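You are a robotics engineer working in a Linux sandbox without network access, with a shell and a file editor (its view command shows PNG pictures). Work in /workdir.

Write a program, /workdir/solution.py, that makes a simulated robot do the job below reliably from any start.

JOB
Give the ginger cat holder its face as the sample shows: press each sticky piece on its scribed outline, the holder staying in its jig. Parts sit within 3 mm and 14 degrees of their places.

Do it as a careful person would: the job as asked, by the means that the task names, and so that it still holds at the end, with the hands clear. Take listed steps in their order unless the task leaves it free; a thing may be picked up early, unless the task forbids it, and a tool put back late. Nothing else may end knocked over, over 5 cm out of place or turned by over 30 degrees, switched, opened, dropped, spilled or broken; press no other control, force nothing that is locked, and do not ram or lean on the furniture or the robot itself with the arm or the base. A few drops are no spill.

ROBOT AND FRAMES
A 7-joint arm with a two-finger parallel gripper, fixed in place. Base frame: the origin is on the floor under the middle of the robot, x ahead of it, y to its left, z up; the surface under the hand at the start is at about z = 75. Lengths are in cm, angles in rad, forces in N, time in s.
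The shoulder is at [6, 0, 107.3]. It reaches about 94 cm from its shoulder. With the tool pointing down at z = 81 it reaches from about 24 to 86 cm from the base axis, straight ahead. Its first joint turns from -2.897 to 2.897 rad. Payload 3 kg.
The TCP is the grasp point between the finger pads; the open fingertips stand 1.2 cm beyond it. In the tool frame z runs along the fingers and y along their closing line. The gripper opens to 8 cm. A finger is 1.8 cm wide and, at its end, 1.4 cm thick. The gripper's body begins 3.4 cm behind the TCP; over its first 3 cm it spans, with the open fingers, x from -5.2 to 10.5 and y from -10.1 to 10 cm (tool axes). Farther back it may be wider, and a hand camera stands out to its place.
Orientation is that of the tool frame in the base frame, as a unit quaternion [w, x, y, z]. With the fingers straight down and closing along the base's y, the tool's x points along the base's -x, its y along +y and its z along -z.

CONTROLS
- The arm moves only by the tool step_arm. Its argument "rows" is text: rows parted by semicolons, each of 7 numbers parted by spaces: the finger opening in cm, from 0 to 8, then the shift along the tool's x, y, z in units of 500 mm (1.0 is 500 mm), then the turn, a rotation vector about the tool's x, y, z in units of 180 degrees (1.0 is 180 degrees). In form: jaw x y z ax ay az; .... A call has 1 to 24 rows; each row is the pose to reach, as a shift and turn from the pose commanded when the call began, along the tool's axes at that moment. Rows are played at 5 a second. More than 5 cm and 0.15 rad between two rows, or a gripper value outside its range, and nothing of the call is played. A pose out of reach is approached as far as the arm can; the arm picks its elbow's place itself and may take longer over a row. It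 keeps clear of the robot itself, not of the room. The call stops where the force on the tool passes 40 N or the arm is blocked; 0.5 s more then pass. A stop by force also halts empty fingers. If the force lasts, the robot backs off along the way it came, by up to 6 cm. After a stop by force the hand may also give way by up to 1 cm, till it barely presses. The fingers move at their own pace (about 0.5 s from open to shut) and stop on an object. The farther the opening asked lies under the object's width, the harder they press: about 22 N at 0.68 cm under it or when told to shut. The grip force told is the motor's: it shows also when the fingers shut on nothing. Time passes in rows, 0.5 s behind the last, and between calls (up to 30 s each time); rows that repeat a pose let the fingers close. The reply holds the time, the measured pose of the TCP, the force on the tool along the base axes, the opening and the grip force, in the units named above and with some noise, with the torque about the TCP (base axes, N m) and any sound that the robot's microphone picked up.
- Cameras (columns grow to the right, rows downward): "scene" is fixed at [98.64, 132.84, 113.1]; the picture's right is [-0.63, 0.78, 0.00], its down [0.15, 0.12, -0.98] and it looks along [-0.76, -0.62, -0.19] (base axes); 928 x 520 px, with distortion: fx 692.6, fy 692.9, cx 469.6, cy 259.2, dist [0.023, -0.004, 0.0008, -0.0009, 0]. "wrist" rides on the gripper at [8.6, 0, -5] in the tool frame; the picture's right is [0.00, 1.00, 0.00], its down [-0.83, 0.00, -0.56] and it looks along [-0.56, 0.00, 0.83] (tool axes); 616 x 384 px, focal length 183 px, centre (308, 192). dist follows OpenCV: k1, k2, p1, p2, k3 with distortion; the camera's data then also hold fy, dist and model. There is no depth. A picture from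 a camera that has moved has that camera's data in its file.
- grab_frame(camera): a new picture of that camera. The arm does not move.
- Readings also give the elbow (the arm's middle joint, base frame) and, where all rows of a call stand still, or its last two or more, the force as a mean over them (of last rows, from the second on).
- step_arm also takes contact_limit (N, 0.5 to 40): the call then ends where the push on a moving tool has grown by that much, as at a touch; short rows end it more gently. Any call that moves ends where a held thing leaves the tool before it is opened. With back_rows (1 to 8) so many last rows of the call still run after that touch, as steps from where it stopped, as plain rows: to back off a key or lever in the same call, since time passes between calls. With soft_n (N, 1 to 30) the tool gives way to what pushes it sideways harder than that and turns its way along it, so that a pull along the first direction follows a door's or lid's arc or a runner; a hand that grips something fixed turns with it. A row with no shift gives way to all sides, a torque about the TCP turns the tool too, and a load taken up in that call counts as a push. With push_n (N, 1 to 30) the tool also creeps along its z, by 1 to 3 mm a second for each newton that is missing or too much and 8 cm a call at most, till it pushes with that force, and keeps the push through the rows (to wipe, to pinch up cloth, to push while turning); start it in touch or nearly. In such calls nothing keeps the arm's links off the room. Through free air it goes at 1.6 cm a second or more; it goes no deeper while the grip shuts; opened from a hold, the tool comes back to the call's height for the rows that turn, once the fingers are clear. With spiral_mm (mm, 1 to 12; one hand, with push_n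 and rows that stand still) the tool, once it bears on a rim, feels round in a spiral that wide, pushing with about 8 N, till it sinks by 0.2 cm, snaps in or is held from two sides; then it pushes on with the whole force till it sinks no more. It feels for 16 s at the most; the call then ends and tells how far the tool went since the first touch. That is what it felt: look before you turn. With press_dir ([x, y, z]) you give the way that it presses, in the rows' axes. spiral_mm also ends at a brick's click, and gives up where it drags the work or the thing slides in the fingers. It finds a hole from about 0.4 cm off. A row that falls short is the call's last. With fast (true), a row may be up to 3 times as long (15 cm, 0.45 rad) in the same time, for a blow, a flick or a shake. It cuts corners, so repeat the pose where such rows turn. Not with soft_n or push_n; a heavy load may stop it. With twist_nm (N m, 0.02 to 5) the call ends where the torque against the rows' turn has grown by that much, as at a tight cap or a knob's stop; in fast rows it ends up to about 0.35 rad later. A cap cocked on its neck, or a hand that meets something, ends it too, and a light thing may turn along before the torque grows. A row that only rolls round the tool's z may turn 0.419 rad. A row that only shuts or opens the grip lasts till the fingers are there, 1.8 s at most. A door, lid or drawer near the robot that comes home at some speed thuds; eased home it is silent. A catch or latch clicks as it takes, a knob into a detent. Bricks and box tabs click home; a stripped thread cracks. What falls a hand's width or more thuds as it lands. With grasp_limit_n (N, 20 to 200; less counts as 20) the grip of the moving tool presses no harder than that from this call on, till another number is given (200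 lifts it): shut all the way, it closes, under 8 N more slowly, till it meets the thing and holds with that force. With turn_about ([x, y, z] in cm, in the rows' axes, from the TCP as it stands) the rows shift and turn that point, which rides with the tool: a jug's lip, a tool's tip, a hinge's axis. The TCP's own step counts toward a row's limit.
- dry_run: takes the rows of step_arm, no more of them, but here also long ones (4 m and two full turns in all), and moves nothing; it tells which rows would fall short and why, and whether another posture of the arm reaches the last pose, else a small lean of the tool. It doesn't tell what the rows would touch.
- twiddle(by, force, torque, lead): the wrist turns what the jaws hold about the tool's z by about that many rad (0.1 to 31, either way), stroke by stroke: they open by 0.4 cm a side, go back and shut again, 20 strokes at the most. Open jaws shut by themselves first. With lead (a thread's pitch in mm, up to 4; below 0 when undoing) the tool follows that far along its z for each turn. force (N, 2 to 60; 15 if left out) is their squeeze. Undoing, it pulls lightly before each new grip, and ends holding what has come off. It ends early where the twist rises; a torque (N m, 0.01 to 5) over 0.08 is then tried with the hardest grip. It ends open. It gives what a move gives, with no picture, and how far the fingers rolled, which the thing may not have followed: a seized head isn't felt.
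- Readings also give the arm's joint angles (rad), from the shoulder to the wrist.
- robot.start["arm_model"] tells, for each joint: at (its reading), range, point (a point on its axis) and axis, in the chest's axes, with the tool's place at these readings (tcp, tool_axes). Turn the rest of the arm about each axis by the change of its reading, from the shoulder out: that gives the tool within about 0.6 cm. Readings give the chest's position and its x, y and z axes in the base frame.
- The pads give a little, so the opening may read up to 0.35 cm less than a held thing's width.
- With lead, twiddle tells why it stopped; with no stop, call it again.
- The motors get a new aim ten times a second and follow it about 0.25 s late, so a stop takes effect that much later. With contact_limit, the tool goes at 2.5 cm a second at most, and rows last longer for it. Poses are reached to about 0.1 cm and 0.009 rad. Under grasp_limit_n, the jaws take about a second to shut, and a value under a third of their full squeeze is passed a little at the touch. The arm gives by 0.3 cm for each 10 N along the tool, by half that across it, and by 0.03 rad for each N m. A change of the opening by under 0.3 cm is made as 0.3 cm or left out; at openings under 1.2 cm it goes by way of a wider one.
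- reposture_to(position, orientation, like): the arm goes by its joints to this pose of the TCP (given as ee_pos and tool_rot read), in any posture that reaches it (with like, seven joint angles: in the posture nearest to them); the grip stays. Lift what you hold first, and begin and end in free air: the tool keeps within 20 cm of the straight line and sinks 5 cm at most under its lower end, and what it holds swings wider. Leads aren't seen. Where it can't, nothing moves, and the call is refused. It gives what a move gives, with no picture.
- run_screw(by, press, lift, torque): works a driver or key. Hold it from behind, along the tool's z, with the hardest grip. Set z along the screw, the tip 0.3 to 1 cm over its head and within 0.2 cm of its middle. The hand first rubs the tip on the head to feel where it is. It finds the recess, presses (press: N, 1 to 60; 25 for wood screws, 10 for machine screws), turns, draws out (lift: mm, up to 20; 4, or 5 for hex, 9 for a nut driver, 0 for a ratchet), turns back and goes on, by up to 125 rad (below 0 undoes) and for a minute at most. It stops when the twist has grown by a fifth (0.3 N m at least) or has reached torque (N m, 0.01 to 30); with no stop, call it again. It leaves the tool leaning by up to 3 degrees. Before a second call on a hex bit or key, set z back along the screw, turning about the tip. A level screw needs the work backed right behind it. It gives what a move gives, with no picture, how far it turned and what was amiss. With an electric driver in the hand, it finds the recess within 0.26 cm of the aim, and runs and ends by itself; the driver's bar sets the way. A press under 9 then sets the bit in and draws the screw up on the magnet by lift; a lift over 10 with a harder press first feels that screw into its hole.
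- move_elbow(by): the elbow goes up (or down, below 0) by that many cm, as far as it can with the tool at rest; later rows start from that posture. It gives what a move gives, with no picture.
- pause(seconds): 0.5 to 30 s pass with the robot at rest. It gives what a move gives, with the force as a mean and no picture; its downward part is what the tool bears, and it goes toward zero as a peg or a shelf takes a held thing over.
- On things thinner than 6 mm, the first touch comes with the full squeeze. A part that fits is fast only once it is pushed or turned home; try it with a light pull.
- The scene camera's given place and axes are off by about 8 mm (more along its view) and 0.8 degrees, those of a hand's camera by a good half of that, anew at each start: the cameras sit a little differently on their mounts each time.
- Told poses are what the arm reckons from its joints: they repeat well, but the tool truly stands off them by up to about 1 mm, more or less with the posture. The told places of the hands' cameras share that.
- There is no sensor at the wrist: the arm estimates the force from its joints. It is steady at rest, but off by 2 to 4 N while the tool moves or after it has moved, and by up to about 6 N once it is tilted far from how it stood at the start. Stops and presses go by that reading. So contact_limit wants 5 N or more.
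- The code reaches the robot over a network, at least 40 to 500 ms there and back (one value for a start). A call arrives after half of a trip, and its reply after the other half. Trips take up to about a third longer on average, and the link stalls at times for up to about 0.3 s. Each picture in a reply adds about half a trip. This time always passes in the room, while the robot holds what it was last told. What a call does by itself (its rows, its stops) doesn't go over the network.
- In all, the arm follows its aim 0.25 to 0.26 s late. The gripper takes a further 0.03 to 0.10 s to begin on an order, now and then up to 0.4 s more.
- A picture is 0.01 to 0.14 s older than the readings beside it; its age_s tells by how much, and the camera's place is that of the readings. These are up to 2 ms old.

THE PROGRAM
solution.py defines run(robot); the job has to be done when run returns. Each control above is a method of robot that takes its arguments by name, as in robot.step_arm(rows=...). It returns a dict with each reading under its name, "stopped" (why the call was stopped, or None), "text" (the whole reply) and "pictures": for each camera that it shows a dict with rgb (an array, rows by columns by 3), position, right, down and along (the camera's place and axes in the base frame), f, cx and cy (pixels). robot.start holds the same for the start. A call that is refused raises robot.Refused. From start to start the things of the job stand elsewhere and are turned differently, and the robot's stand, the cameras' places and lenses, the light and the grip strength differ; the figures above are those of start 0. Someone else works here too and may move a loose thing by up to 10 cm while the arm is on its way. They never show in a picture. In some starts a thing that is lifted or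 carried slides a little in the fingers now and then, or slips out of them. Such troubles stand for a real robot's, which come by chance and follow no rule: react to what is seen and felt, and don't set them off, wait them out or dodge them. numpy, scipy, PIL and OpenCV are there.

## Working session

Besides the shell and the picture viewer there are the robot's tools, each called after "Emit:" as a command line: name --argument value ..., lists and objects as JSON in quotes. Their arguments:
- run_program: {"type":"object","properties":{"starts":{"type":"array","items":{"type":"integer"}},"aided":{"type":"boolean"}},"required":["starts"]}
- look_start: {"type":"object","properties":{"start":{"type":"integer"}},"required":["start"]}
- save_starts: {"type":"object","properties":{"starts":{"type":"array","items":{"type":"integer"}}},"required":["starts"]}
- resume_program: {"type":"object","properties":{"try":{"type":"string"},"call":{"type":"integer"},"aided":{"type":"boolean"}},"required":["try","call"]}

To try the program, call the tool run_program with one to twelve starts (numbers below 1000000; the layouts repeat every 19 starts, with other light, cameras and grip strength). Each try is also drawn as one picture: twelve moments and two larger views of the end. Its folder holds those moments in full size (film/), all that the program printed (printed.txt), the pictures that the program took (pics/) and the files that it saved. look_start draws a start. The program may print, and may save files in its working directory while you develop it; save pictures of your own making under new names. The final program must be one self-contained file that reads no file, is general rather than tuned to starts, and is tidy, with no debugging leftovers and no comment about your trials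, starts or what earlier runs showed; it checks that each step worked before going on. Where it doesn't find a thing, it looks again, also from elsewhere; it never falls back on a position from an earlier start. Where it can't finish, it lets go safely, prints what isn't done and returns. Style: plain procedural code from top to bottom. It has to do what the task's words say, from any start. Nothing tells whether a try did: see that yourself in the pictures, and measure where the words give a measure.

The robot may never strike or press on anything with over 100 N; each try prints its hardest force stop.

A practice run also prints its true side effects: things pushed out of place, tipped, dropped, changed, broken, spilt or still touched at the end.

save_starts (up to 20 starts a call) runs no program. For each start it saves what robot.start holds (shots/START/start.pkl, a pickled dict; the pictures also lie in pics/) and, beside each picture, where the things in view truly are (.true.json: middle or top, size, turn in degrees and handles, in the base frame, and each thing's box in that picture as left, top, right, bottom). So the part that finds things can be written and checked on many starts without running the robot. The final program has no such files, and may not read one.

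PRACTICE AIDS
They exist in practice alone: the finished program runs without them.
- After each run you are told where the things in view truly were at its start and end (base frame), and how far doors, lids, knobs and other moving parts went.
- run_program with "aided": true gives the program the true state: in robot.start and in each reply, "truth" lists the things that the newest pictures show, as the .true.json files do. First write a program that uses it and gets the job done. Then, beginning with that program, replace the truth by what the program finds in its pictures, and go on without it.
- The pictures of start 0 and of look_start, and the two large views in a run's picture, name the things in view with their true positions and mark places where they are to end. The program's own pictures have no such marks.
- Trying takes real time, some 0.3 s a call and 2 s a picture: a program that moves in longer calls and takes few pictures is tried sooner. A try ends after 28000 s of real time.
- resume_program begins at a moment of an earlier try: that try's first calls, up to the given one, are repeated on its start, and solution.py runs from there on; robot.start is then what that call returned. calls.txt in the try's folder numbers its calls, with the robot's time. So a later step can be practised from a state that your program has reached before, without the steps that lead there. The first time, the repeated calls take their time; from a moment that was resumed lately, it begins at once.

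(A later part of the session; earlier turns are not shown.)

```bash
cd /workdir; ls; ls runs; sed -n 1,380p main.py
```

```text
chk.py
dev
main.py
mont.py
pics
rect.py
runs
shots
solution.py
start0
t1.py
tab.py
tab2.py
002_start1
003_start1
004_start0
004_start13
004_start3
004_start7
005_start0
006_start0
007_start0
008_start0
009_start0
010_start1
011_start2
012_start4
"""Gives the ginger cat holder its face.

The hand camera is calibrated on the holder's scribed outlines. Each piece is then found, laid on
its outline, checked, pressed on with the shut fingertips and checked again.

Lengths are in cm. The holder's frame has its origin in the holder's middle, +y towards the ears;
the sample's easel stands on its -x side. A piece's pose is (x, y, z of its underside, yaw). A hand
pose is (x, y, z, yaw, lean): yaw points to the camera's side, lean tips the hand over to that side.
"""
from collections import namedtuple

import cv2
import numpy as np
from scipy.optimize import least_squares, minimize
from scipy.spatial.transform import Rotation

DEG = np.pi / 180
UP = np.array([0, 0, 1.0, 0, 0])
CAMERA = np.array([8.6, 0, -5.0])   # the hand camera in the tool frame
EDGE = np.array([0.88, 0, 1.22])    # the fingertips' edge on the camera's side
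TABLE = 75.0
JIG_HEIGHT = 1.2                    # the holder's top over the table, until it has been felt
POST_RISE = 0.2                     # the rest's posts over the holder's top
THICK = 0.3
PRESS_FORCE = 11.0
SILHOUETTE = np.array([(-5.2, -4.25), (5.2, -4.25), (5.2, 2.5), (4.55, 4.3), (1.75, 2.5),
                       (-1.75, 2.5), (-4.55, 4.3), (-5.2, 2.5)])

# corners and radius: its face; period: the turn after which it looks alike; hue: log r/g, log b/g;
# width and middle: across the grip; hold: the opening asked; sink: fingertips under its underside.
Kind = namedtuple('Kind', 'corners radius period hue width middle hold sink')
KINDS = {
    'ear': Kind([(-.766, -.4), (.766, -.4), (0, .8)], .095, 120 * DEG, (.38, .05), 1.39, .2, 1.1, .04),
    'nose': Kind([(-.395, .197), (0, -.394), (.395, .197)], .21, 120 * DEG, (.42, -.1), 1.01, -.1, .7, 0),
    'eye': Kind([(0, 0)], .65, 5 * DEG, (-.22, -.55), 1.3, 0, 1.0, 0),
    'whisker': Kind([(-1.17, 0), (1.17, 0)], .225, 180 * DEG, None, .45, 0, 0, -.05),
}

# The outlines, in an order that leaves room for the fingers. The hand's yaw and lean keep it off the
# easel and the other pieces; ahead is how far the fingertips' edge lies past the piece's middle.
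Slot = namedtuple('Slot', 'name kind x y turn yaw lean ahead')
FACE = [
    Slot('left ear', 'ear', -3.9, 2.59, 14 * DEG, 14 * DEG, 20 * DEG, .35),
    Slot('right ear', 'ear', 3.9, 2.59, -14 * DEG, -14 * DEG, 0, .88),
    Slot('nose', 'nose', 0, -1.28, 0, 0, 0, .88),
    Slot('left eye', 'eye', -1.8, .69, 0, -15 * DEG, 0, .88),
    Slot('right eye', 'eye', 1.8, .69, 0, 15 * DEG, 0, .88),
    Slot('lower left whisker', 'whisker', -2.8, -2.815, 14 * DEG, 14 * DEG, 0, .88),
    Slot('lower right whisker', 'whisker', 2.8, -2.815, -14 * DEG, -14 * DEG, 0, .88),
    Slot('upper left whisker', 'whisker', -3, -1.115, -10 * DEG, -10 * DEG, 20 * DEG, -.7),
    Slot('upper right whisker', 'whisker', 3, -1.115, -170 * DEG, -170 * DEG, 0, -.7),
]

# Camera places in the holder's frame: x, y, height over the holder, the hand's yaw.
CALIBRATION_VIEWS = [(-2, 0, 16, -170 * DEG), (0, -4, 15, -90 * DEG), (6, -3, 13, -50 * DEG),
                     (7, 4, 15, 40 * DEG), (4, 0, 11.5, 0)]
FACE_VIEW = (7.8, 0, 8.5, 0)
SEARCH_PLACES = [(15, 0), (15, 11), (15, -11), (3, 0), (27, 0), (2, -12), (2, 12)]


class Trouble(Exception):
    """The job can't be carried on."""


# ---------------------------------------------------------------- geometry

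def rot2(angle):
    return np.array([[np.cos(angle), -np.sin(angle)], [np.sin(angle), np.cos(angle)]])


def wrap(angle, period=2 * np.pi):
    return (angle + period / 2) % period - period / 2


def ramp(value, zero, one):
    return np.clip((value - zero) / (one - zero), 0, 1)


def at_height(xy, z):
    return np.concatenate([xy, np.broadcast_to(z, xy.shape[:-1])[..., None]], -1)


def plane_grid(centre, z, half, step, yaw=0.0):
    ticks = np.arange(-round(half / step), round(half / step) + 1) * step
    return at_height(np.stack(np.meshgrid(ticks, ticks), -1) @ rot2(yaw).T + centre[:2], z)


def rim(kind, step=0.05):
    """Points round a piece's edge, and the outward normals there."""
    corners, radius = np.array(KINDS[kind].corners, float), KINDS[kind].radius
    headings = np.linspace(0, 2 * np.pi, 721) + 1e-3
    normals = np.c_[np.cos(headings), np.sin(headings)]
    points = corners[(normals @ corners.T).argmax(1)] + radius * normals
    length = np.r_[0, np.cumsum(np.linalg.norm(np.diff(points, axis=0), axis=1))]
    even = np.arange(0, length[-1], step)
    return [np.column_stack([np.interp(even, length, v) for v in a.T]) for a in (points, normals)]


RIMS = {kind: rim(kind) for kind in KINDS}


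def hand_axes(yaw, lean=0.0):
    return Rotation.from_euler('ZXY', [yaw, np.pi, -lean]).as_matrix()


def hand_with(point, tool_point, yaw, lean=0.0):
    """The hand pose that brings a point of the tool to a point in the room."""
    return np.array([*(point - hand_axes(yaw, lean) @ tool_point), yaw, lean])


def easy_yaw(hand):
    """The yaw in the middle of the wrist's range at this place."""
    return np.arctan2(hand[1], hand[0] - 6) + 225 * DEG


def from_holder(state, xy):
    return state['holder'][:2] + np.asarray(xy) @ rot2(state['holder'][2]).T


def to_holder(state, xy):
    return (xy[:2] - state['holder'][:2]) @ rot2(state['holder'][2])


def place_of(state, slot):
    xy = from_holder(state, state['outlines'][FACE.index(slot)])
    return np.array([*xy, state['top'], state['holder'][2] + slot.turn])


def over_holder(state, pose):
    return cv2.pointPolygonTest(np.float32(SILHOUETTE), tuple(map(float, to_holder(state, pose))), False) > 0


# ---------------------------------------------------------------- pictures

def project(pic, points):
    d = points - pic['position']
    z = np.maximum(d @ pic['along'], 1e-3)
    x, y = d @ pic['right'] / z, d @ pic['down'] / z
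    if 'dist' in pic:
        k1, k2, p1, p2, k3 = pic['dist']
        r = np.minimum(x * x + y * y, 1.5)
        gain = 1 + k1 * r + k2 * r * r + k3 * r ** 3
        x, y = (x * gain + 2 * p1 * x * y + p2 * (r + 2 * x * x),
                y * gain + 2 * p2 * x * y + p1 * (r + 2 * y * y))
    return np.stack([pic['cx'] + pic['f'] * x, pic['cy'] + pic.get('fy', pic['f']) * y], -1)


def sample(pic, image, points):
    """An image's values at a two-dimensional array of points in the room."""
    uv = np.clip(project(pic, points) - 0.5, -9, 4000).astype(np.float32)
    return cv2.remap(image, uv[..., 0], uv[..., 1], cv2.INTER_LINEAR)


def remounted(pic, mount):
    """The picture with its camera shifted and turned by the mount's error."""
    axes = np.column_stack([pic['right'], pic['down'], pic['along']])
    right, down, along = (axes @ Rotation.from_rotvec(mount[3:]).as_matrix()).T
    return dict(pic, position=pic['position'] + axes @ mount[:3], right=right, down=down, along=along)


def climb(score, steps):
    """The offsets from zero at which a score is highest."""
    simplex = np.vstack([np.zeros(len(steps)), np.diag(steps)])
    return minimize(lambda v: -score(v), simplex[0], method='Nelder-Mead',
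                    options=dict(initial_simplex=simplex, xatol=1e-3, fatol=1e-3)).x


def peaks(score, count, apart):
    score = score.copy()
    for _ in range(count):
        row, column = np.unravel_index(score.argmax(), score.shape)
        yield score[row, column], (row, column)
        cv2.circle(score, (int(column), int(row)), apart, -9, -1)


# ---------------------------------------------------------------- seeing the holder

def ginger(rgb):
    r, g, b = np.moveaxis(rgb.astype(np.float32) + 4, -1, 0)
    return ramp(b / r, .45, .32) * ramp(g / r, .72, .62) * ramp(g / r, .25, .33) * ramp(r, 35, 60)


def ginger_spots(pic, z):
    grid = plane_grid(np.zeros(2), z, 88, 0.4)
    score = cv2.blur(sample(pic, ginger(pic['rgb']), grid), (17, 17))
    return [grid[at][:2] for value, at in peaks(score, 3, 25) if value > 0.1]


def match_silhouette(pic, near, z, half):
    """The best match of the holder's shape: its score and its x, y and yaw."""
    step = 0.2
    grid = plane_grid(near, z, half, step)
    image = sample(pic, ginger(pic['rgb']), grid)
    matches = []
    for yaw in np.arange(0, 360, 4) * DEG:
        mask = np.zeros((81, 81), np.float32)
        cv2.fillPoly(mask, [np.int32((SILHOUETTE @ rot2(yaw).T / step + 40) * 16)], 1, shift=4)
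        band = cv2.dilate(mask, cv2.getStructuringElement(cv2.MORPH_ELLIPSE, (13, 13))) - mask
        score, at = next(peaks(cv2.filter2D(image, -1, mask / mask.sum() - band / band.sum()), 1, 1))
        matches.append((score, np.array([*grid[at][:2], yaw])))
    return max(matches, key=lambda match: match[0])


def marks(pic):
    """Thin dark lines on ginger ground, and that ground."""
    smooth = cv2.GaussianBlur(pic['rgb'], (0, 0), .6)
    closed = cv2.morphologyEx(smooth, cv2.MORPH_CLOSE, np.ones((5, 5), np.uint8))
    depth = np.log(closed[..., 0] + np.float32(8)) - np.log(smooth[..., 0] + np.float32(8))
    ground = cv2.erode(ginger(closed), np.ones((3, 3), np.uint8))
    return np.minimum(depth, .2) * ground, ground


def find_outline(pic, dark, kind, near, z, yaw, reach):
    """The pixel at which the middle of a scribed outline shows."""
    step, half = .03, 56
    points, normals = RIMS[kind]
    stencil = np.zeros((2 * half + 1, 2 * half + 1), np.float32)
    cv2.polylines(stencil, [np.int32(((points - .05 * normals) / step + half) * 16)], True, 1, shift=4)
    stencil = cv2.GaussianBlur(stencil, (0, 0), 1.8) - cv2.GaussianBlur(stencil, (0, 0), 4.4)
    image = sample(pic, dark, plane_grid(near, z, half * step + reach, step, yaw))
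    score = cv2.matchTemplate(image, stencil, cv2.TM_CCORR)
    score = cv2.resize(score, None, fx=5, fy=5, interpolation=cv2.INTER_CUBIC)
    shift = (np.array(cv2.minMaxLoc(score)[3]) - (len(score) - 1) / 2) * step / 5
    return project(pic, at_height(near + rot2(yaw) @ shift, z))


def calibrate(state, pics):
    """Fits the camera's mount, the outlines and the holder's pose to views of the bare holder."""
    top, nominal = state['top'], np.array([(slot.x, slot.y) for slot in FACE])
    pics = [pic['raw'] for pic in pics]
    darks = [marks(pic)[0] for pic in pics]
    poses = [match_silhouette(pic, state['holder'], top, 10)[1] for pic in pics]
    guesses = [nominal @ rot2(pose[2]).T + pose[:2] for pose in poses]
    mount, outlines, yaw = np.zeros(6), guesses[-1], poses[-1][2]
    for reach in (.55, .3, .15):
        seen = np.array([[find_outline(remounted(pic, mount), dark, slot.kind, xy, top, yaw + slot.turn, reach)
                          for slot, xy in zip(FACE, guess)] for pic, dark, guess in zip(pics, darks, guesses)])

        def misses(v):
            points = at_height(v[6:].reshape(-1, 2), top)
            pixels = np.array([project(remounted(pic, v[:6]), points) for pic in pics])
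            return np.r_[(pixels - seen).ravel(), .6 * v[:3], 30 * v[3:6]]

        fit = least_squares(misses, np.r_[mount, outlines.ravel()], loss='soft_l1', f_scale=.4)
        mount, outlines = fit.x[:6], fit.x[6:].reshape(-1, 2)
        guesses = [outlines] * len(pics)
        yaw = np.angle(np.vdot((nominal - nominal.mean(0)) @ [1, 1j], outlines @ [1, 1j]))
    centre = outlines.mean(0) - rot2(yaw) @ nominal.mean(0)
    if np.abs(fit.fun[:-6]).reshape(len(pics), -1).mean(1).max() > 0.6:
        return False
    grid = plane_grid(centre, top, 5.2, .04, yaw)
    pattern = np.median([sample(remounted(pic, mount), dark, grid) for pic, dark in zip(pics, darks)], 0)
    state.update(mount=mount, holder=np.array([*centre, yaw]), outlines=(outlines - centre) @ rot2(yaw),
                 pattern=pattern - cv2.GaussianBlur(pattern, (0, 0), 6))
    return True


def track_holder(state, pic):
    """Updates the holder's pose from its stitches and outlines; tells whether they were found."""
    step, top, pattern = .04, state['top'], state['pattern']
    dark, ground = marks(pic)
    tries = []
    for yaw in state['holder'][2] + np.arange(-3, 4, 1.5) * DEG:
        image = sample(pic, dark, plane_grid(state['holder'], top, 6, step, yaw))
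        score = cv2.matchTemplate(image, pattern, cv2.TM_CCORR)
        _, value, _, at = cv2.minMaxLoc(score)
        tries.append((value, np.array([*(state['holder'][:2] + rot2(yaw) @ (np.array(at) - len(score) // 2) * step), yaw])))
    pose = max(tries, key=lambda t: t[0])[1]
    strong = pattern > .3 * pattern.max()
    points = plane_grid(np.zeros(2), top, 5.2, step)[strong][None, :, :2]

    def agreement(v):
        x, y, yaw = pose + v
        return sample(pic, dark, at_height(points @ rot2(yaw).T + [x, y], top))[0] @ pattern[strong]

    pose = pose + climb(agreement, [.03, .03, .01])
    grid = plane_grid(pose, top, 5.2, step, pose[2])
    visible = sample(pic, ground, grid) > .5
    if visible.mean() < .12 or not np.corrcoef(sample(pic, dark, grid)[visible], pattern[visible])[0, 1] > .4:
        return False
    state['holder'] = pose
    return True


# ---------------------------------------------------------------- seeing the pieces

def likeness(pic, kind):
    """An image that is higher by about 1 on pieces of a kind than beside them."""
    if kind not in pic:
        r, g, b = np.moveaxis(np.log(cv2.GaussianBlur(pic['rgb'].astype(np.float32), (0, 0), .6) + 8), -1, 0)
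        u, v = r - g, b - g
        if KINDS[kind].hue is None:
            pic[kind] = 2 * g - 3 * abs(v + .3) - 3 * np.maximum(abs(u - .03) - .08, 0) - 2 * ramp(v, -.45, -.8)
        else:
            hue_u, hue_v = KINDS[kind].hue
            pic[kind] = ramp(hue_u * u + hue_v * v - abs(hue_u * v - hue_v * u), 0, hue_u ** 2 + hue_v ** 2)
    return pic[kind]


def rim_contrast(pic, kind, pose, width):
    """The step in likeness at each point round the edge that a piece in this pose would show."""
    points, normals = (a @ rot2(pose[3]).T for a in RIMS[kind])
    points = points + pose[:2]
    far_side = np.sum((pic['position'][:2] - points) * normals, 1) < 0
    pairs = at_height(np.array([points - width * normals, points + width * normals]), pose[2] + THICK * far_side)
    inside, outside = sample(pic, likeness(pic, kind), pairs)
    return inside - outside


def clearness(pic, kind, pose):
    """How well the weakest parts of a piece's edge show, from about 0 to 1."""
    contrast = np.minimum(rim_contrast(pic, kind, pose, .14), 1)
    return np.sort([part.mean() for part in np.array_split(contrast, 24)])[:4].mean()


def spot_pieces(pic, kind, near, z, half, count):
    """Rough poses of what looks like a piece lying at about this height, the best first."""
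    step, pad = .1, 18
    grid = plane_grid(near, z + THICK / 2, half + pad * step, step)
    image = cv2.GaussianBlur(sample(pic, likeness(pic, kind), grid), (0, 0), .6)
    size = len(image) - 2 * pad
    points, normals = (a[np.linspace(0, len(a), 14, endpoint=False).astype(int)] for a in RIMS[kind])
    turns = np.arange(0, KINDS[kind].period - 1e-6, 7.5 * DEG)
    scores = []
    for turn in turns:
        inner, outer = (np.int32(np.round((points + w * normals) @ rot2(turn).T / step)) + pad for w in (-.17, .22))
        contrast = np.minimum([image[j:j + size, i:i + size] - image[l:l + size, k:k + size]
                               for (i, j), (k, l) in zip(inner, outer)], 1)
        scores.append((contrast.mean(0) + contrast.min(0)) / 2)
    best = np.argmax(scores, 0)
    return [np.array([*grid[row + pad, column + pad, :2], z, turns[best[row, column]]])
            for value, (row, column) in peaks(np.max(scores, 0), count, 10) if value > .15]


def fit_piece(pics, kind, pose):
    """Refines a pose; with two views its height as well."""
    free = np.eye(4)[[True, True, len(pics) > 1, kind != 'eye']]
    for width in (.14, .07):
        def contrast(v):
            return sum(np.minimum(rim_contrast(pic, kind, pose + v @ free, width), 3).mean() for pic in pics)

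        pose = pose + climb(contrast, [.7 * width] * len(free)) @ free
    return pose


def piece_near(pic, kind, near, half):
    """The piece nearest to an expected pose, with the yaw that is nearest to that pose's; or None."""
    found = []
    for pose in spot_pieces(pic, kind, near, near[2], half, 3):
        pose[3] = near[3] + wrap(pose[3] - near[3], KINDS[kind].period)
        pose = fit_piece([pic], kind, pose)
        if clearness(pic, kind, pose) > .33:
            found.append(pose)
    return min(found, key=lambda pose: np.linalg.norm(pose[:2] - near[:2]), default=None)


def pieces_in(pics, kind, near, z):
    """What looks in both of two views like a piece lying near the table, the clearest first."""
    found = []
    for rough in spot_pieces(pics[0], kind, near, z, 19, 12):
        ray = np.append(rough[:3] + [0, 0, THICK / 2] - pics[0]['position'], 0)
        along_ray = [rough + ray * rise / ray[2] for rise in np.arange(-1.6, .7, .1)]
        pose = fit_piece(pics, kind, max(along_ray, key=lambda pose: clearness(pics[1], kind, pose)))
        clear = [clearness(pic, kind, pose) for pic in pics]
        if min(clear) > .22 and abs(pose[2] - z + .4) < 1.1:
            if all(np.linalg.norm(pose[:2] - other[:2]) > .8 for _, other in found):
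                found.append((sum(clear), pose))
    return [pose for _, pose in sorted(found, key=lambda entry: -entry[0])]


def slide_in_grip(pic, kind, pose, yaw):
    """How far a held piece lies from its expected pose, along the pads."""
    along = np.array([np.cos(yaw), np.sin(yaw), 0, 0])
    facing = RIMS[kind][1] @ rot2(pose[3]).T @ along[:2]
    weights = np.maximum(facing, 0) if kind == 'whisker' else abs(facing)
    shifts = np.arange(-.9, .91, .02)
    scores = [rim_contrast(pic, kind, pose + shift * along, .1) @ weights / weights.sum() for shift in shifts]
    return shifts[np.argmax(scores)] if max(scores) > .25 else 0.0
```

```bash
cd /workdir; sed -n 380,800p main.py
```

```text
# ---------------------------------------------------------------- moving the arm

def note(state, reply):
    w, x, y, z = reply['tool_rot']
    axes = Rotation.from_quat([x, y, z, w]).as_matrix()
    hand = np.array([*reply['ee_pos'], np.arctan2(axes[1, 0], axes[0, 0]), np.arcsin(-axes[2, 0])])
    state.update(hand=hand, axes=axes, gap=reply['finger_gap'],
                 force=np.array(reply.get('mean force', reply['force'])))


def move(robot, state, *goals, jaw=None, step=3.5, rest=1, **options):
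    """Goes through hand poses; tells whether it got there without a stop."""
    if jaw is not None:
        state['jaw'] = jaw
    poses = [np.array(pose) for pose in (state['hand'], *goals)]
    for pose in poses:
        pose[3] = easy_yaw(pose) + wrap(pose[3] - easy_yaw(pose))
    path = []
    for start, end in zip(poses, poses[1:]):
        rows = max(1, np.linalg.norm((end - start)[:3]) / step, np.linalg.norm((end - start)[3:]) / .135)
        path += list(np.linspace(start, end, int(np.ceil(rows)) + 1)[1:])
    path += [poses[-1]] * rest
    for first in range(0, len(path), 24):
        rows = []
        for pose in path[first:first + 24]:
            shift = state['axes'].T @ (pose[:3] - state['hand'][:3])
            turn = Rotation.from_matrix(state['axes'].T @ hand_axes(*pose[3:])).as_rotvec()
            rows.append(' '.join('%.6f' % v for v in (state['jaw'], *shift / 50, *turn / np.pi)))
        reply = robot.step_arm(rows=';'.join(rows), **options)
        note(state, reply)
        if reply['stopped'] or np.linalg.norm(state['hand'][:3] - pose[:3]) > 1.5:
            return False
    return True


def travel(robot, state, *goals, **options):
    """A move through free air with empty fingers."""
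    if not move(robot, state, *goals, **options):
        raise Trouble('the arm was stopped on its way')


def set_jaw(robot, state, opening):
    move(robot, state, jaw=opening, rest=2)


def holding(state):
    return state['jaw'] + .1 < state['gap'] < 2


def raised(hand, z):
    return np.array([hand[0], hand[1], max(hand[2], z), hand[3], hand[4]])


def look(robot, state):
    """A picture of the hand camera, placed in the frame of the arm's readings."""
    pic = dict(robot.grab_frame(camera='wrist')['pictures']['wrist'])
    state['offsets'].append(pic['position'] - state['hand'][:3] - state['axes'] @ CAMERA)
    pic['position'] = pic['position'] - np.median(state['offsets'], 0)
    return dict(remounted(pic, state['mount']), raw=pic)


def look_from(robot, state, x, y, height, yaw, lean=0.0):
    """Looks from a place in the holder's frame; far moves pass high over the easel."""
    camera = at_height(from_holder(state, (x, y)), state['top'] + height)
    goal = hand_with(camera, CAMERA, state['holder'][2] + yaw, lean)
    clear = state['top'] + 6.5
    way = [pose for pose in (state['hand'], goal) if pose[2] < clear]
    travel(robot, state, *[raised(pose, clear) for pose in way], goal, jaw=None if holding(state) else 8)
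    return look(robot, state)


# ---------------------------------------------------------------- the job

def find_holder(robot, state):
    """Finds the holder roughly: in the scene camera, then from above."""
    for swing in (0, -50 * DEG, 50 * DEG):
        scene = robot.grab_frame(camera='scene')['pictures']['scene']
        for spot in ginger_spots(scene, state['top']):
            bearing = np.arctan2(spot[1], spot[0] - 6)
            xy = spot - rot2(bearing) @ [8, 0]
            goal = np.array([*xy, state['top'] + 24, bearing + np.pi + swing, 0])
            if move(robot, state, raised(state['hand'], goal[2]), goal):
                score, pose = match_silhouette(look(robot, state), spot, state['top'], 24)
                if score > .65:
                    state['holder'] = pose
                    return
    raise Trouble('the ginger holder was not found')


def learn_holder(robot, state):
    """Calibrates the hand camera on the holder and feels the holder's height."""
    for _ in range(3):
        find_holder(robot, state)
        pics = [look_from(robot, state, *view) for view in CALIBRATION_VIEWS]
        if not calibrate(state, pics):
            continue
        pic = look_from(robot, state, *FACE_VIEW)
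        if not track_holder(state, pic):
            continue
        pics.append(pic)
        touch = hand_with(at_height(from_holder(state, (.9, 0)), state['top']), EDGE, state['holder'][2])
        set_jaw(robot, state, 0)
        if move(robot, state, touch + .3 * UP, step=.4, contact_limit=6):
            if move(robot, state, touch - .6 * UP, step=.05, contact_limit=5):
                continue
        state['top'] = state['hand'][2] - EDGE[2]
        travel(robot, state, state['hand'] + 2 * UP)
        if calibrate(state, pics):
            return
    raise Trouble('the outlines on the holder could not be measured')


def view_face(robot, state):
    """A close picture of the holder, which is looked for anew if it has been moved."""
    for _ in range(3):
        pic = look_from(robot, state, *FACE_VIEW)
        if track_holder(state, pic):
            return pic
        relocate_holder(robot, state)
    raise Trouble('the holder was lost from view')


def relocate_holder(robot, state):
    for view in ((0, -6, 22, -90 * DEG), (6, 0, 22, 0)):
        score, pose = match_silhouette(look_from(robot, state, *view), state['holder'], state['top'], 20)
        if score > .5:
            state['holder'] = pose
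            return
    find_holder(robot, state)


def search_pieces(robot, state, x, y):
    """Notes the loose pieces round a place in the holder's frame."""
    pics = [look_from(robot, state, x + dx, y - 2, 17, -90 * DEG, -15 * DEG) for dx in (-3, 3)]
    taken = [place_of(state, slot)[:2] for slot in state['done']]
    state['loose'] = {kind: [pose for pose in pieces_in(pics, kind, from_holder(state, (x, y)), state['top'])
                             if to_holder(state, pose)[0] > -6
                             and all(np.linalg.norm(pose[:2] - xy) > .6 for xy in taken)] for kind in KINDS}


def measure_piece(robot, state, slot, pose):
    """The exact pose of a piece that was seen from afar; None if it is not there."""
    kind = KINDS[slot.kind]
    if over_holder(state, pose):
        upright = state['holder'][2] + slot.turn
        pose[2:] = state['top'], upright + wrap(pose[3] - upright, kind.period)
        return piece_near(view_face(robot, state), slot.kind, pose, 1)
    if pose[2] > state['top'] - .15:
        pose[2] = state['top'] + POST_RISE
    liked = {'whisker': easy_yaw(pose), 'eye': state['rest yaw']}.get(slot.kind, state['holder'][2])
    pose[3] = liked + wrap(pose[3] - liked, kind.period)
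    above = hand_with(at_height(pose[:2], state['top'] + 9.5), CAMERA - [1.5, 0, 0], pose[3] + slot.yaw - slot.turn)
    if to_holder(state, above)[0] < 3:
        above[2] += 2.5
    travel(robot, state, raised(state['hand'], state['top'] + 3), above, jaw=kind.width + 1)
    return piece_near(look(robot, state), slot.kind, pose, 1.5)


def next_piece(robot, state, slot):
    """The pose of a loose piece for this slot, measured just now; None if the search finds none."""
    for place in (None, *SEARCH_PLACES):
        if place:
            search_pieces(robot, state, *place)
        choices = state['loose'].get(slot.kind, [])
        while choices:
            piece = measure_piece(robot, state, slot, choices.pop(0))
            if piece is not None:
                if slot.kind in ('ear', 'nose'):
                    state['rest yaw'] = piece[3]
                return piece
    return None


def grip_pose(slot, piece, ahead, sink):
    """The hand pose with the fingertips' edge so far past a piece's middle and under its underside."""
    yaw = piece[3] + slot.yaw - slot.turn
    xy = piece[:2] + rot2(piece[3]) @ [0, KINDS[slot.kind].middle] + rot2(yaw) @ [ahead, 0]
    return hand_with(at_height(xy, piece[2] - sink), EDGE, yaw, slot.lean)


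def pick(robot, state, slot, piece):
    """Grips a piece. Gives where the fingertips' edge lies on it, as ahead and sink; or None."""
    kind = KINDS[slot.kind]
    on_post = piece[2] > state['top'] + POST_RISE / 2
    opening = kind.width + (.7 if over_holder(state, piece) else 1)
    goal = grip_pose(slot, piece, slot.ahead, kind.sink + .06 * (slot.lean > 0) if on_post else 0)
    ready = goal + (max(piece[2], state['top']) + 1 - piece[2]) * UP
    travel(robot, state, raised(ready, min(state['hand'][2], ready[2] + 1.5)), ready, jaw=opening, step=2.5)
    if on_post:
        arrived = move(robot, state, goal, step=.35, contact_limit=6)
        if arrived and np.abs(state['hand'] - goal)[:3].max() > .06:
            arrived = move(robot, state, goal, contact_limit=6)
    else:
        arrived = move(robot, state, goal + .4 * UP, step=.35, contact_limit=6)
        arrived = arrived and not move(robot, state, goal - .7 * UP, step=.06, contact_limit=5)
        if not over_holder(state, piece):
            piece = np.array([*piece[:2], piece[2] + state['hand'][2] - goal[2], piece[3]])
    if arrived:
        set_jaw(robot, state, kind.hold)
        if holding(state) and abs(state['gap'] - kind.width + .05) < .17:
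            edge = state['hand'][:3] + state['axes'] @ EDGE
            return ((edge[:2] - piece[:2]) @ rot2(goal[3]))[0], piece[2] - edge[2]
        set_jaw(robot, state, opening)
    move(robot, state, raised(state['hand'], ready[2] + .5), step=1)
    return None


def lay(robot, state, slot, ahead, sink):
    """Carries the held piece to its outline and lets it go there; tells whether it got that far."""
    for _ in range(3):
        low = grip_pose(slot, place_of(state, slot), ahead, min(sink, 0)) + .6 * UP
        near = np.linalg.norm(low[:2] - state['hand'][:2]) < 2.5
        carry = low[2] + (0 if near else 1.2)
        if move(robot, state, raised(state['hand'], carry), step=1, rest=0):
            move(robot, state, raised(low, carry), low, step=2.5)
        if not holding(state):
            return False
        pic = look(robot, state)
        if not track_holder(state, pic):
            relocate_holder(robot, state)
            view_face(robot, state)
            continue
        edge, yaw = state['hand'][:3] + state['axes'] @ EDGE, state['hand'][3]
        turn = yaw - slot.yaw + slot.turn
        xy = edge[:2] - rot2(yaw) @ [ahead, 0] - rot2(turn) @ [0, KINDS[slot.kind].middle]
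        slide = slide_in_grip(pic, slot.kind, np.array([*xy, edge[2] + sink, turn]), yaw)
        if abs(slide) > .15:
            ahead -= slide
        goal = grip_pose(slot, place_of(state, slot), ahead, min(sink, -.02))
        if np.linalg.norm(goal[:2] - state['hand'][:2]) > .15:
            move(robot, state, goal + .5 * UP, step=.5)
        move(robot, state, goal, step=.15, contact_limit=5)
        set_jaw(robot, state, KINDS[slot.kind].width + .35)
        travel(robot, state, state['hand'] + 1.6 * UP, step=.6)
        return True
    raise Trouble('the holder was lost from view')


def piece_on_slot(robot, state, slot):
    """The pose of the piece that lies on or close by a slot; or None."""
    pic = look(robot, state)
    piece = piece_near(pic, slot.kind, place_of(state, slot), .9) if track_holder(state, pic) else None
    if piece is None:
        pic = view_face(robot, state)
        piece = piece_near(pic, slot.kind, place_of(state, slot), .9)
    return piece


def sits_within(state, slot, piece, distance, angle):
    miss = piece - place_of(state, slot)
    return np.linalg.norm(miss[:2]) < distance and abs(wrap(miss[3])) < angle


def press(robot, state, slot, piece):
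    """Presses a piece on with the shut fingertips; tells whether the force was reached."""
    yaw = state['holder'][2] + slot.yaw
    under = EDGE if slot.lean else EDGE * [0, 0, 1]
    touch = hand_with(at_height(piece[:2], state['top'] + THICK), under, yaw, slot.lean)
    travel(robot, state, raised(touch, state['hand'][2]), touch + .5 * UP, jaw=0, step=.6, rest=2)
    idle = state['force']
    move(robot, state, touch + .1 * UP, step=.2, rest=0)
    outward = np.append(rot2(np.arctan2(touch[1], touch[0] - 6))[:, 0], [0, 0, 0])
    push = .043 * PRESS_FORCE * (UP + .45 * outward)
    move(robot, state, touch, touch - push, step=.12, rest=8)
    force = (state['force'] - idle)[2]
    move(robot, state, state['hand'] + push, state['hand'] + push + 2.1 * UP, step=.5)
    return force > .7 * PRESS_FORCE


def mount_piece(robot, state, slot, piece=None):
    """Brings a piece onto a slot, sets it right if need be and presses it; tells whether it sits."""
    corrections = 0
    for _ in range(9):
        if piece is None:
            piece = next_piece(robot, state, slot)
            if piece is None:
                return False
        if over_holder(state, piece) and sits_within(state, slot, piece, .16 + .03 * corrections, 8 * DEG):
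            pressed = press(robot, state, slot, piece)
            piece = piece_on_slot(robot, state, slot)
            if pressed and piece is not None and sits_within(state, slot, piece, .24, 10 * DEG):
                return True
            continue
        was_on_holder = over_holder(state, piece)
        corrections = min(corrections + was_on_holder, 3)
        grip = pick(robot, state, slot, piece)
        if grip is not None and lay(robot, state, slot, *grip) or was_on_holder:
            piece = piece_on_slot(robot, state, slot)
        else:
            piece, state['loose'] = None, {}
    return False


def make_face(robot, state):
    """Mounts what is missing, then checks the whole face; goes round again for what is not right."""
    found = {}
    for _ in range(3):
        for slot in FACE:
            if slot not in state['done'] and mount_piece(robot, state, slot, found.pop(slot, None)):
                state['done'].append(slot)
        pic = view_face(robot, state)
        found = {slot: piece_near(pic, slot.kind, place_of(state, slot), .9) for slot in FACE}
        state['done'] = [slot for slot in state['done']
                         if found[slot] is not None and sits_within(state, slot, found[slot], .27, 12 * DEG)]
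        if len(state['done']) == len(FACE):
            return


def withdraw(robot, state):
    """Sets down whatever is still held and lifts the hand clear."""
    if holding(state):
        move(robot, state, state['hand'] + (TABLE - state['hand'][2]) * UP, step=.3, contact_limit=6)
        set_jaw(robot, state, state['gap'] + .5)
    move(robot, state, raised(state['hand'], state['top'] + 18), step=2)


def run(robot):
    state = {'jaw': 8.0, 'top': TABLE + JIG_HEIGHT, 'mount': np.zeros(6), 'offsets': [], 'loose': {}, 'done': []}
    note(state, robot.start)
    try:
        learn_holder(robot, state)
        state['rest yaw'] = state['holder'][2]
        make_face(robot, state)
    except (Trouble, robot.Refused) as trouble:
        print('Stopped:', trouble)
    withdraw(robot, state)
    missing = [slot.name for slot in FACE if slot not in state['done']]
    print('Not done: ' + ', '.join(missing) if missing else 'All nine pieces are pressed on their outlines.')
```

```bash
cd /workdir; cat dev/wrap.py; cat dev/exp7.py; cat runs/012_start4/printed.txt | tail -40
```

```text
# ---- development wrapper
import pickle as _pickle
np.set_printoptions(precision=2, suppress=True, linewidth=200)
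_LOG = []; _S = {}
class _Robot:
    def __init__(s, r): s.r = r; s.start = r.start; s.Refused = r.Refused; s.n = 0
    def __getattr__(s, name):
        def call(**k):
            s.n += 1
            if s.n > 700: raise RuntimeError('too many calls')
            rep = getattr(s.r, name)(**k)
            st = _S.get('st', {})
            _LOG.append(dict(n=s.n, name=name, args=k, reply=rep, st={a: (b.copy() if hasattr(b, 'copy') else b) for a, b in st.items() if a in ('hand', 'axes', 'holder', 'mount', 'top', 'gap', 'jaw')}))
            if 'clock' in rep: _S['t'] = rep['clock']
            _S['n'] = s.n
            if rep.get('stopped') and 'as much as was asked' not in rep['stopped']: print('   STOP', s.n, rep['stopped'][:150])
            if 'sound' in rep.get('text', '').lower(): print('   SOUND', s.n, [l for l in rep['text'].split('\n') if 'sound' in l.lower()])
            return rep
        return call
def _rel(st, p):
    return None if p is None else np.r_[to_holder(st, p), p[2], wrap(p[3] - st['holder'][2]) / DEG]
def _trace(name, show):
    f = globals()[name]
    def g(*a, **k):
        r = f(*a, **k)
        t = show(r, *a)
        if t: print('%3d %5.1f %s' % (_S.get('n', 0), _S.get('t', 0), name), t)
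        return r
    globals()[name] = g
_note = note
def note(st, rep):
    _S['st'] = st; _note(st, rep)
def _miss(st, sl, p):
    if p is None: return 'None'
    e = p - place_of(st, sl)
    return '%s %.0f H%s' % (e[:2] @ rot2(st['holder'][2]), wrap(e[3]) / DEG, st['holder'] * [1, 1, 57.3])
_trace('calibrate', lambda r, st, p: '%s m%s H%s top %.2f dev %.2f' % (r, st['mount'] * [1, 1, 1, 57, 57, 57], st['holder'] * [1, 1, 57.3], st['top'], abs(st['outlines'] - [(f.x, f.y) for f in FACE]).max() if r else 0))
_trace('search_pieces', lambda r, ro, st, x, y: ' '.join('%s:%s' % (k, ' '.join(str(_rel(st, p).round(1)[:3]) for p in v)) for k, v in st['loose'].items()))
_trace('measure_piece', lambda r, ro, st, sl, p: '%s %s' % (sl.name, _rel(st, r)))
_trace('pick', lambda r, ro, st, sl, p: '%s gap %.2f' % (r and np.array(r), st['gap']))
_trace('slide_in_grip', lambda r, *a: '%.2f' % r)
_trace('lay', lambda r, *a: '' if r else 'LOST')
_trace('piece_on_slot', lambda r, ro, st, sl: _miss(st, sl, r))
_trace('press', lambda r, *a: '' if r else 'WEAK')
_trace('track_holder', lambda r, *a: '' if r else 'FAILED')
_run = run
def run(robot):
    try: (_experiment if '_experiment' in globals() else _run)(_Robot(robot))
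    finally:
        st = _S['st']
        _pickle.dump(dict(log=_LOG, start=robot.start, st={k: v for k, v in st.items() if k != 'done'}), open('log.pkl', 'wb'))
def _experiment(robot):
    state = {'jaw': 8.0, 'top': TABLE + JIG_HEIGHT, 'mount': np.zeros(6), 'offsets': [], 'loose': {}, 'done': []}
    note(state, robot.start)
    learn_holder(robot, state); state['rest yaw'] = state['holder'][2]
    H0 = state['holder'].copy(); X = rot2(H0[2])[:, 0]
    def rel(v): return np.r_[v[:2] @ rot2(H0[2]), v[2]]
    def seen(slot):
        pic = look(robot, state); track_holder(state, pic)
        return piece_near(pic, slot.kind, place_of(state, slot), .9)
    def push_down(slot, piece, depth, n):
        yaw = state['holder'][2] + slot.yaw
        touch = hand_with(at_height(piece[:2], state['top'] + THICK), EDGE * [0, 0, 1], yaw, 0)
        travel(robot, state, raised(touch, state['hand'][2]), touch + .3 * UP, jaw=0, step=1.2, rest=2)
        idle = state['force']
        outward = np.append(rot2(np.arctan2(touch[1], touch[0] - 6))[:, 0], [0, 0, 0])
        push = depth * (UP + .3 * outward)
        ok = move(robot, state, touch, touch - push, step=.2, rest=n)
        F = rel(state['force'] - idle)
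        move(robot, state, state['hand'] + push * ok, state['hand'] + push * ok + 2.1 * UP, step=.5)
        return F
    def shove(slot, piece, side, half, by):
        yaw = state['holder'][2] + slot.turn
        d = np.append(rot2(yaw)[:, 0], [0, 0, 0]) * side
        at = hand_with(at_height(piece[:2], state['top'] + .13), EDGE * [0, 0, 1], yaw, 0) + d * (half + .9)
        travel(robot, state, raised(at + .3 * d, state['hand'][2]), at + .3 * d, jaw=0, step=1.2)
        move(robot, state, at - by * d, step=.1, rest=2); got = rel(state['hand'] - at)
        move(robot, state, at + .3 * d, at + .3 * d + 2.4 * UP, step=.8)
        return got
    for slot, half, trials in ((FACE[4], .65, ((0, 0), (.05, 3), (.2, 3), (.6, 5), (.9, 5), (1.2, 5), (.6, 18), (0, 0))), (FACE[6], 1.4, ((0, 0), (.6, 5), (.9, 5), (.3, 5)))):
        piece = next_piece(robot, state, slot)
        lay(robot, state, slot, *pick(robot, state, slot, piece))
        piece = seen(slot)
        for depth, n in trials:
            F = None
            if depth:
                F = push_down(slot, piece, depth, n); piece = seen(slot)
            h, p = state['holder'].copy(), to_holder(state, piece) - (slot.x, slot.y)
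            side = np.sign((h - H0)[:2] @ X + 1e-6)
            got = shove(slot, piece, side, half, .33); piece = seen(slot)
            print(slot.kind, 'depth', depth, n, 'F', F, 'H at', (h - H0)[:2] @ rot2(H0[2]), 'piece at', p, 'hand %.2f z %.2f' % (got[0], got[2]), 'holder moved %.2f' % ((state['holder'] - h)[:2] @ X), 'piece slid %.2f' % (to_holder(state, piece) - (slot.x, slot.y) - p)[0])
        state['done'].append(slot)
    withdraw(robot, state)
 13  19.6 calibrate True m[ 0.46  0.03  0.17  0.05 -0.16 -0.44] H[ 2.19 55.97  0.25] top 76.20 dev 0.01
 19  29.6 calibrate True m[ 0.43 -0.05  0.21 -0.22 -0.09 -0.33] H[ 2.21 55.98  0.17] top 76.24 dev 0.02
 23  35.8 search_pieces ear:[13.4  4.4 76.6] [18.1  4.3 76.6] nose:[15.4  9.4 76.3] eye:[11.8  9.3 76.5] [19.   9.1 76.4] whisker:[11.5 -0.8 76.5] [15.1 -0.9 76.5] [ 6.  -1.6 75.8] [18.6 -1.  76.6] [ 6.   0.2 75.8] [20.3 12.  74.9]
 25  40.8 measure_piece right eye [11.79  9.43 76.44 -0.17]
 28  45.4 pick [ 0.87 -0.03] gap 1.24
 31  48.8 slide_in_grip 0.14
Traceback (most recent call last):
  File "solution.py", line 758, in run
    try: (_experiment if '_experiment' in globals() else _run)(_Robot(robot))
         ~~~~~~~~~~~~~~~~~~~~~~~~~~~~~~~~~~~~~~~~~~~~~~~~~~~~~^^^^^^^^^^^^^^^
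  File "solution.py", line 801, in _experiment
    print(slot.kind, 'depth', depth, n, 'F', F, 'H at', (h - H0)[:2] @ rot2(H0[2]), 'piece at', p, 'hand %.2f z %.2f' % (got[0], got[2]), 'holder moved %.2f' % ((state['holder'] - h)[:2] @ X), 'piece slid %.2f' % (to_holder(state, piece) - (slot.x, slot.y) - p)[0])
                                                                                                                                                                                                                      ~~~~~~~~~^^^^^^^^^^^^^^
  File "solution.py", line 121, in to_holder
    return (xy[:2] - state['holder'][:2]) @ rot2(state['holder'][2])
            ~~^^^^
TypeError: 'NoneType' object is not subscriptable
```

```bash
cd /workdir; ls runs/012_start4 runs/012_start4/pics runs/012_start4/film; tail -25 runs/012_start4/calls.txt | cut -c1-260; cat mont.py
```

```text
runs/012_start4:
calls.txt
film
film.png
log.pkl
pics
printed.txt
solution.py

runs/012_start4/film:
00_0s.png
01_0s.png
02_8s.png
03_14s.png
04_20s.png
05_26s.png
06_34s.png
07_41s.png
08_46s.png
09_52s.png
10_58s.png
11_60s.png

runs/012_start4/pics:
000_scene.json
000_scene.png
000_wrist.json
000_wrist.png
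001_scene.json
001_scene.png
003_wrist.json
003_wrist.png
006_wrist.json
006_wrist.png
008_wrist.json
008_wrist.png
011_wrist.json
011_wrist.png
013_wrist.json
013_wrist.png
016_wrist.json
016_wrist.png
018_wrist.json
018_wrist.png
026_wrist.json
026_wrist.png
028_wrist.json
028_wrist.png
031_wrist.json
031_wrist.png
038_wrist.json
038_wrist.png
043_wrist.json
043_wrist.png
048_wrist.json
048_wrist.png
15 22.5 s grab_frame
16 24.2 s step_arm
17 26.3 s step_arm
18 28.5 s step_arm
19 29.6 s step_arm
20 34.2 s step_arm
21 34.4 s grab_frame
22 35.8 s step_arm
23 36.0 s grab_frame
24 40.8 s step_arm
25 41.0 s grab_frame
26 42.8 s step_arm
27 44.3 s step_arm
28 45.4 s step_arm
29 46.4 s step_arm
30 48.8 s step_arm
31 48.9 s grab_frame
32 51.0 s step_arm
33 52.1 s step_arm
34 53.6 s step_arm
35 53.8 s grab_frame
36 55.6 s step_arm
37 58.2 s step_arm
38 60.0 s step_arm
39 60.2 s grab_frame
import sys,cv2,numpy as np
out=sys.argv[1];cols=int(sys.argv[2]);sc=float(sys.argv[3])
ims=[cv2.resize(cv2.imread(f),None,fx=sc,fy=sc,interpolation=cv2.INTER_CUBIC) for f in sys.argv[4:]]
h=max(i.shape[0] for i in ims);w=max(i.shape[1] for i in ims)
ims=[cv2.copyMakeBorder(i,0,h-i.shape[0],0,w-i.shape[1],0) for i in ims]
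while len(ims)%cols: ims.append(ims[0]*0)
cv2.imwrite(out,np.vstack([np.hstack(ims[k:k+cols]) for k in range(0,len(ims),cols)]))
```

```bash
cd /workdir; python -c "
import cv2,numpy as np
ims=[cv2.resize(cv2.imread('runs/012_start4/pics/%s_wrist.png'%n)[120:340,190:430],None,fx=3,fy=3,interpolation=cv2.INTER_CUBIC) for n in ('043','048')]
cv2.imwrite('/tmp/a.png',np.hstack(ims))"
```

```text
(no output)
```

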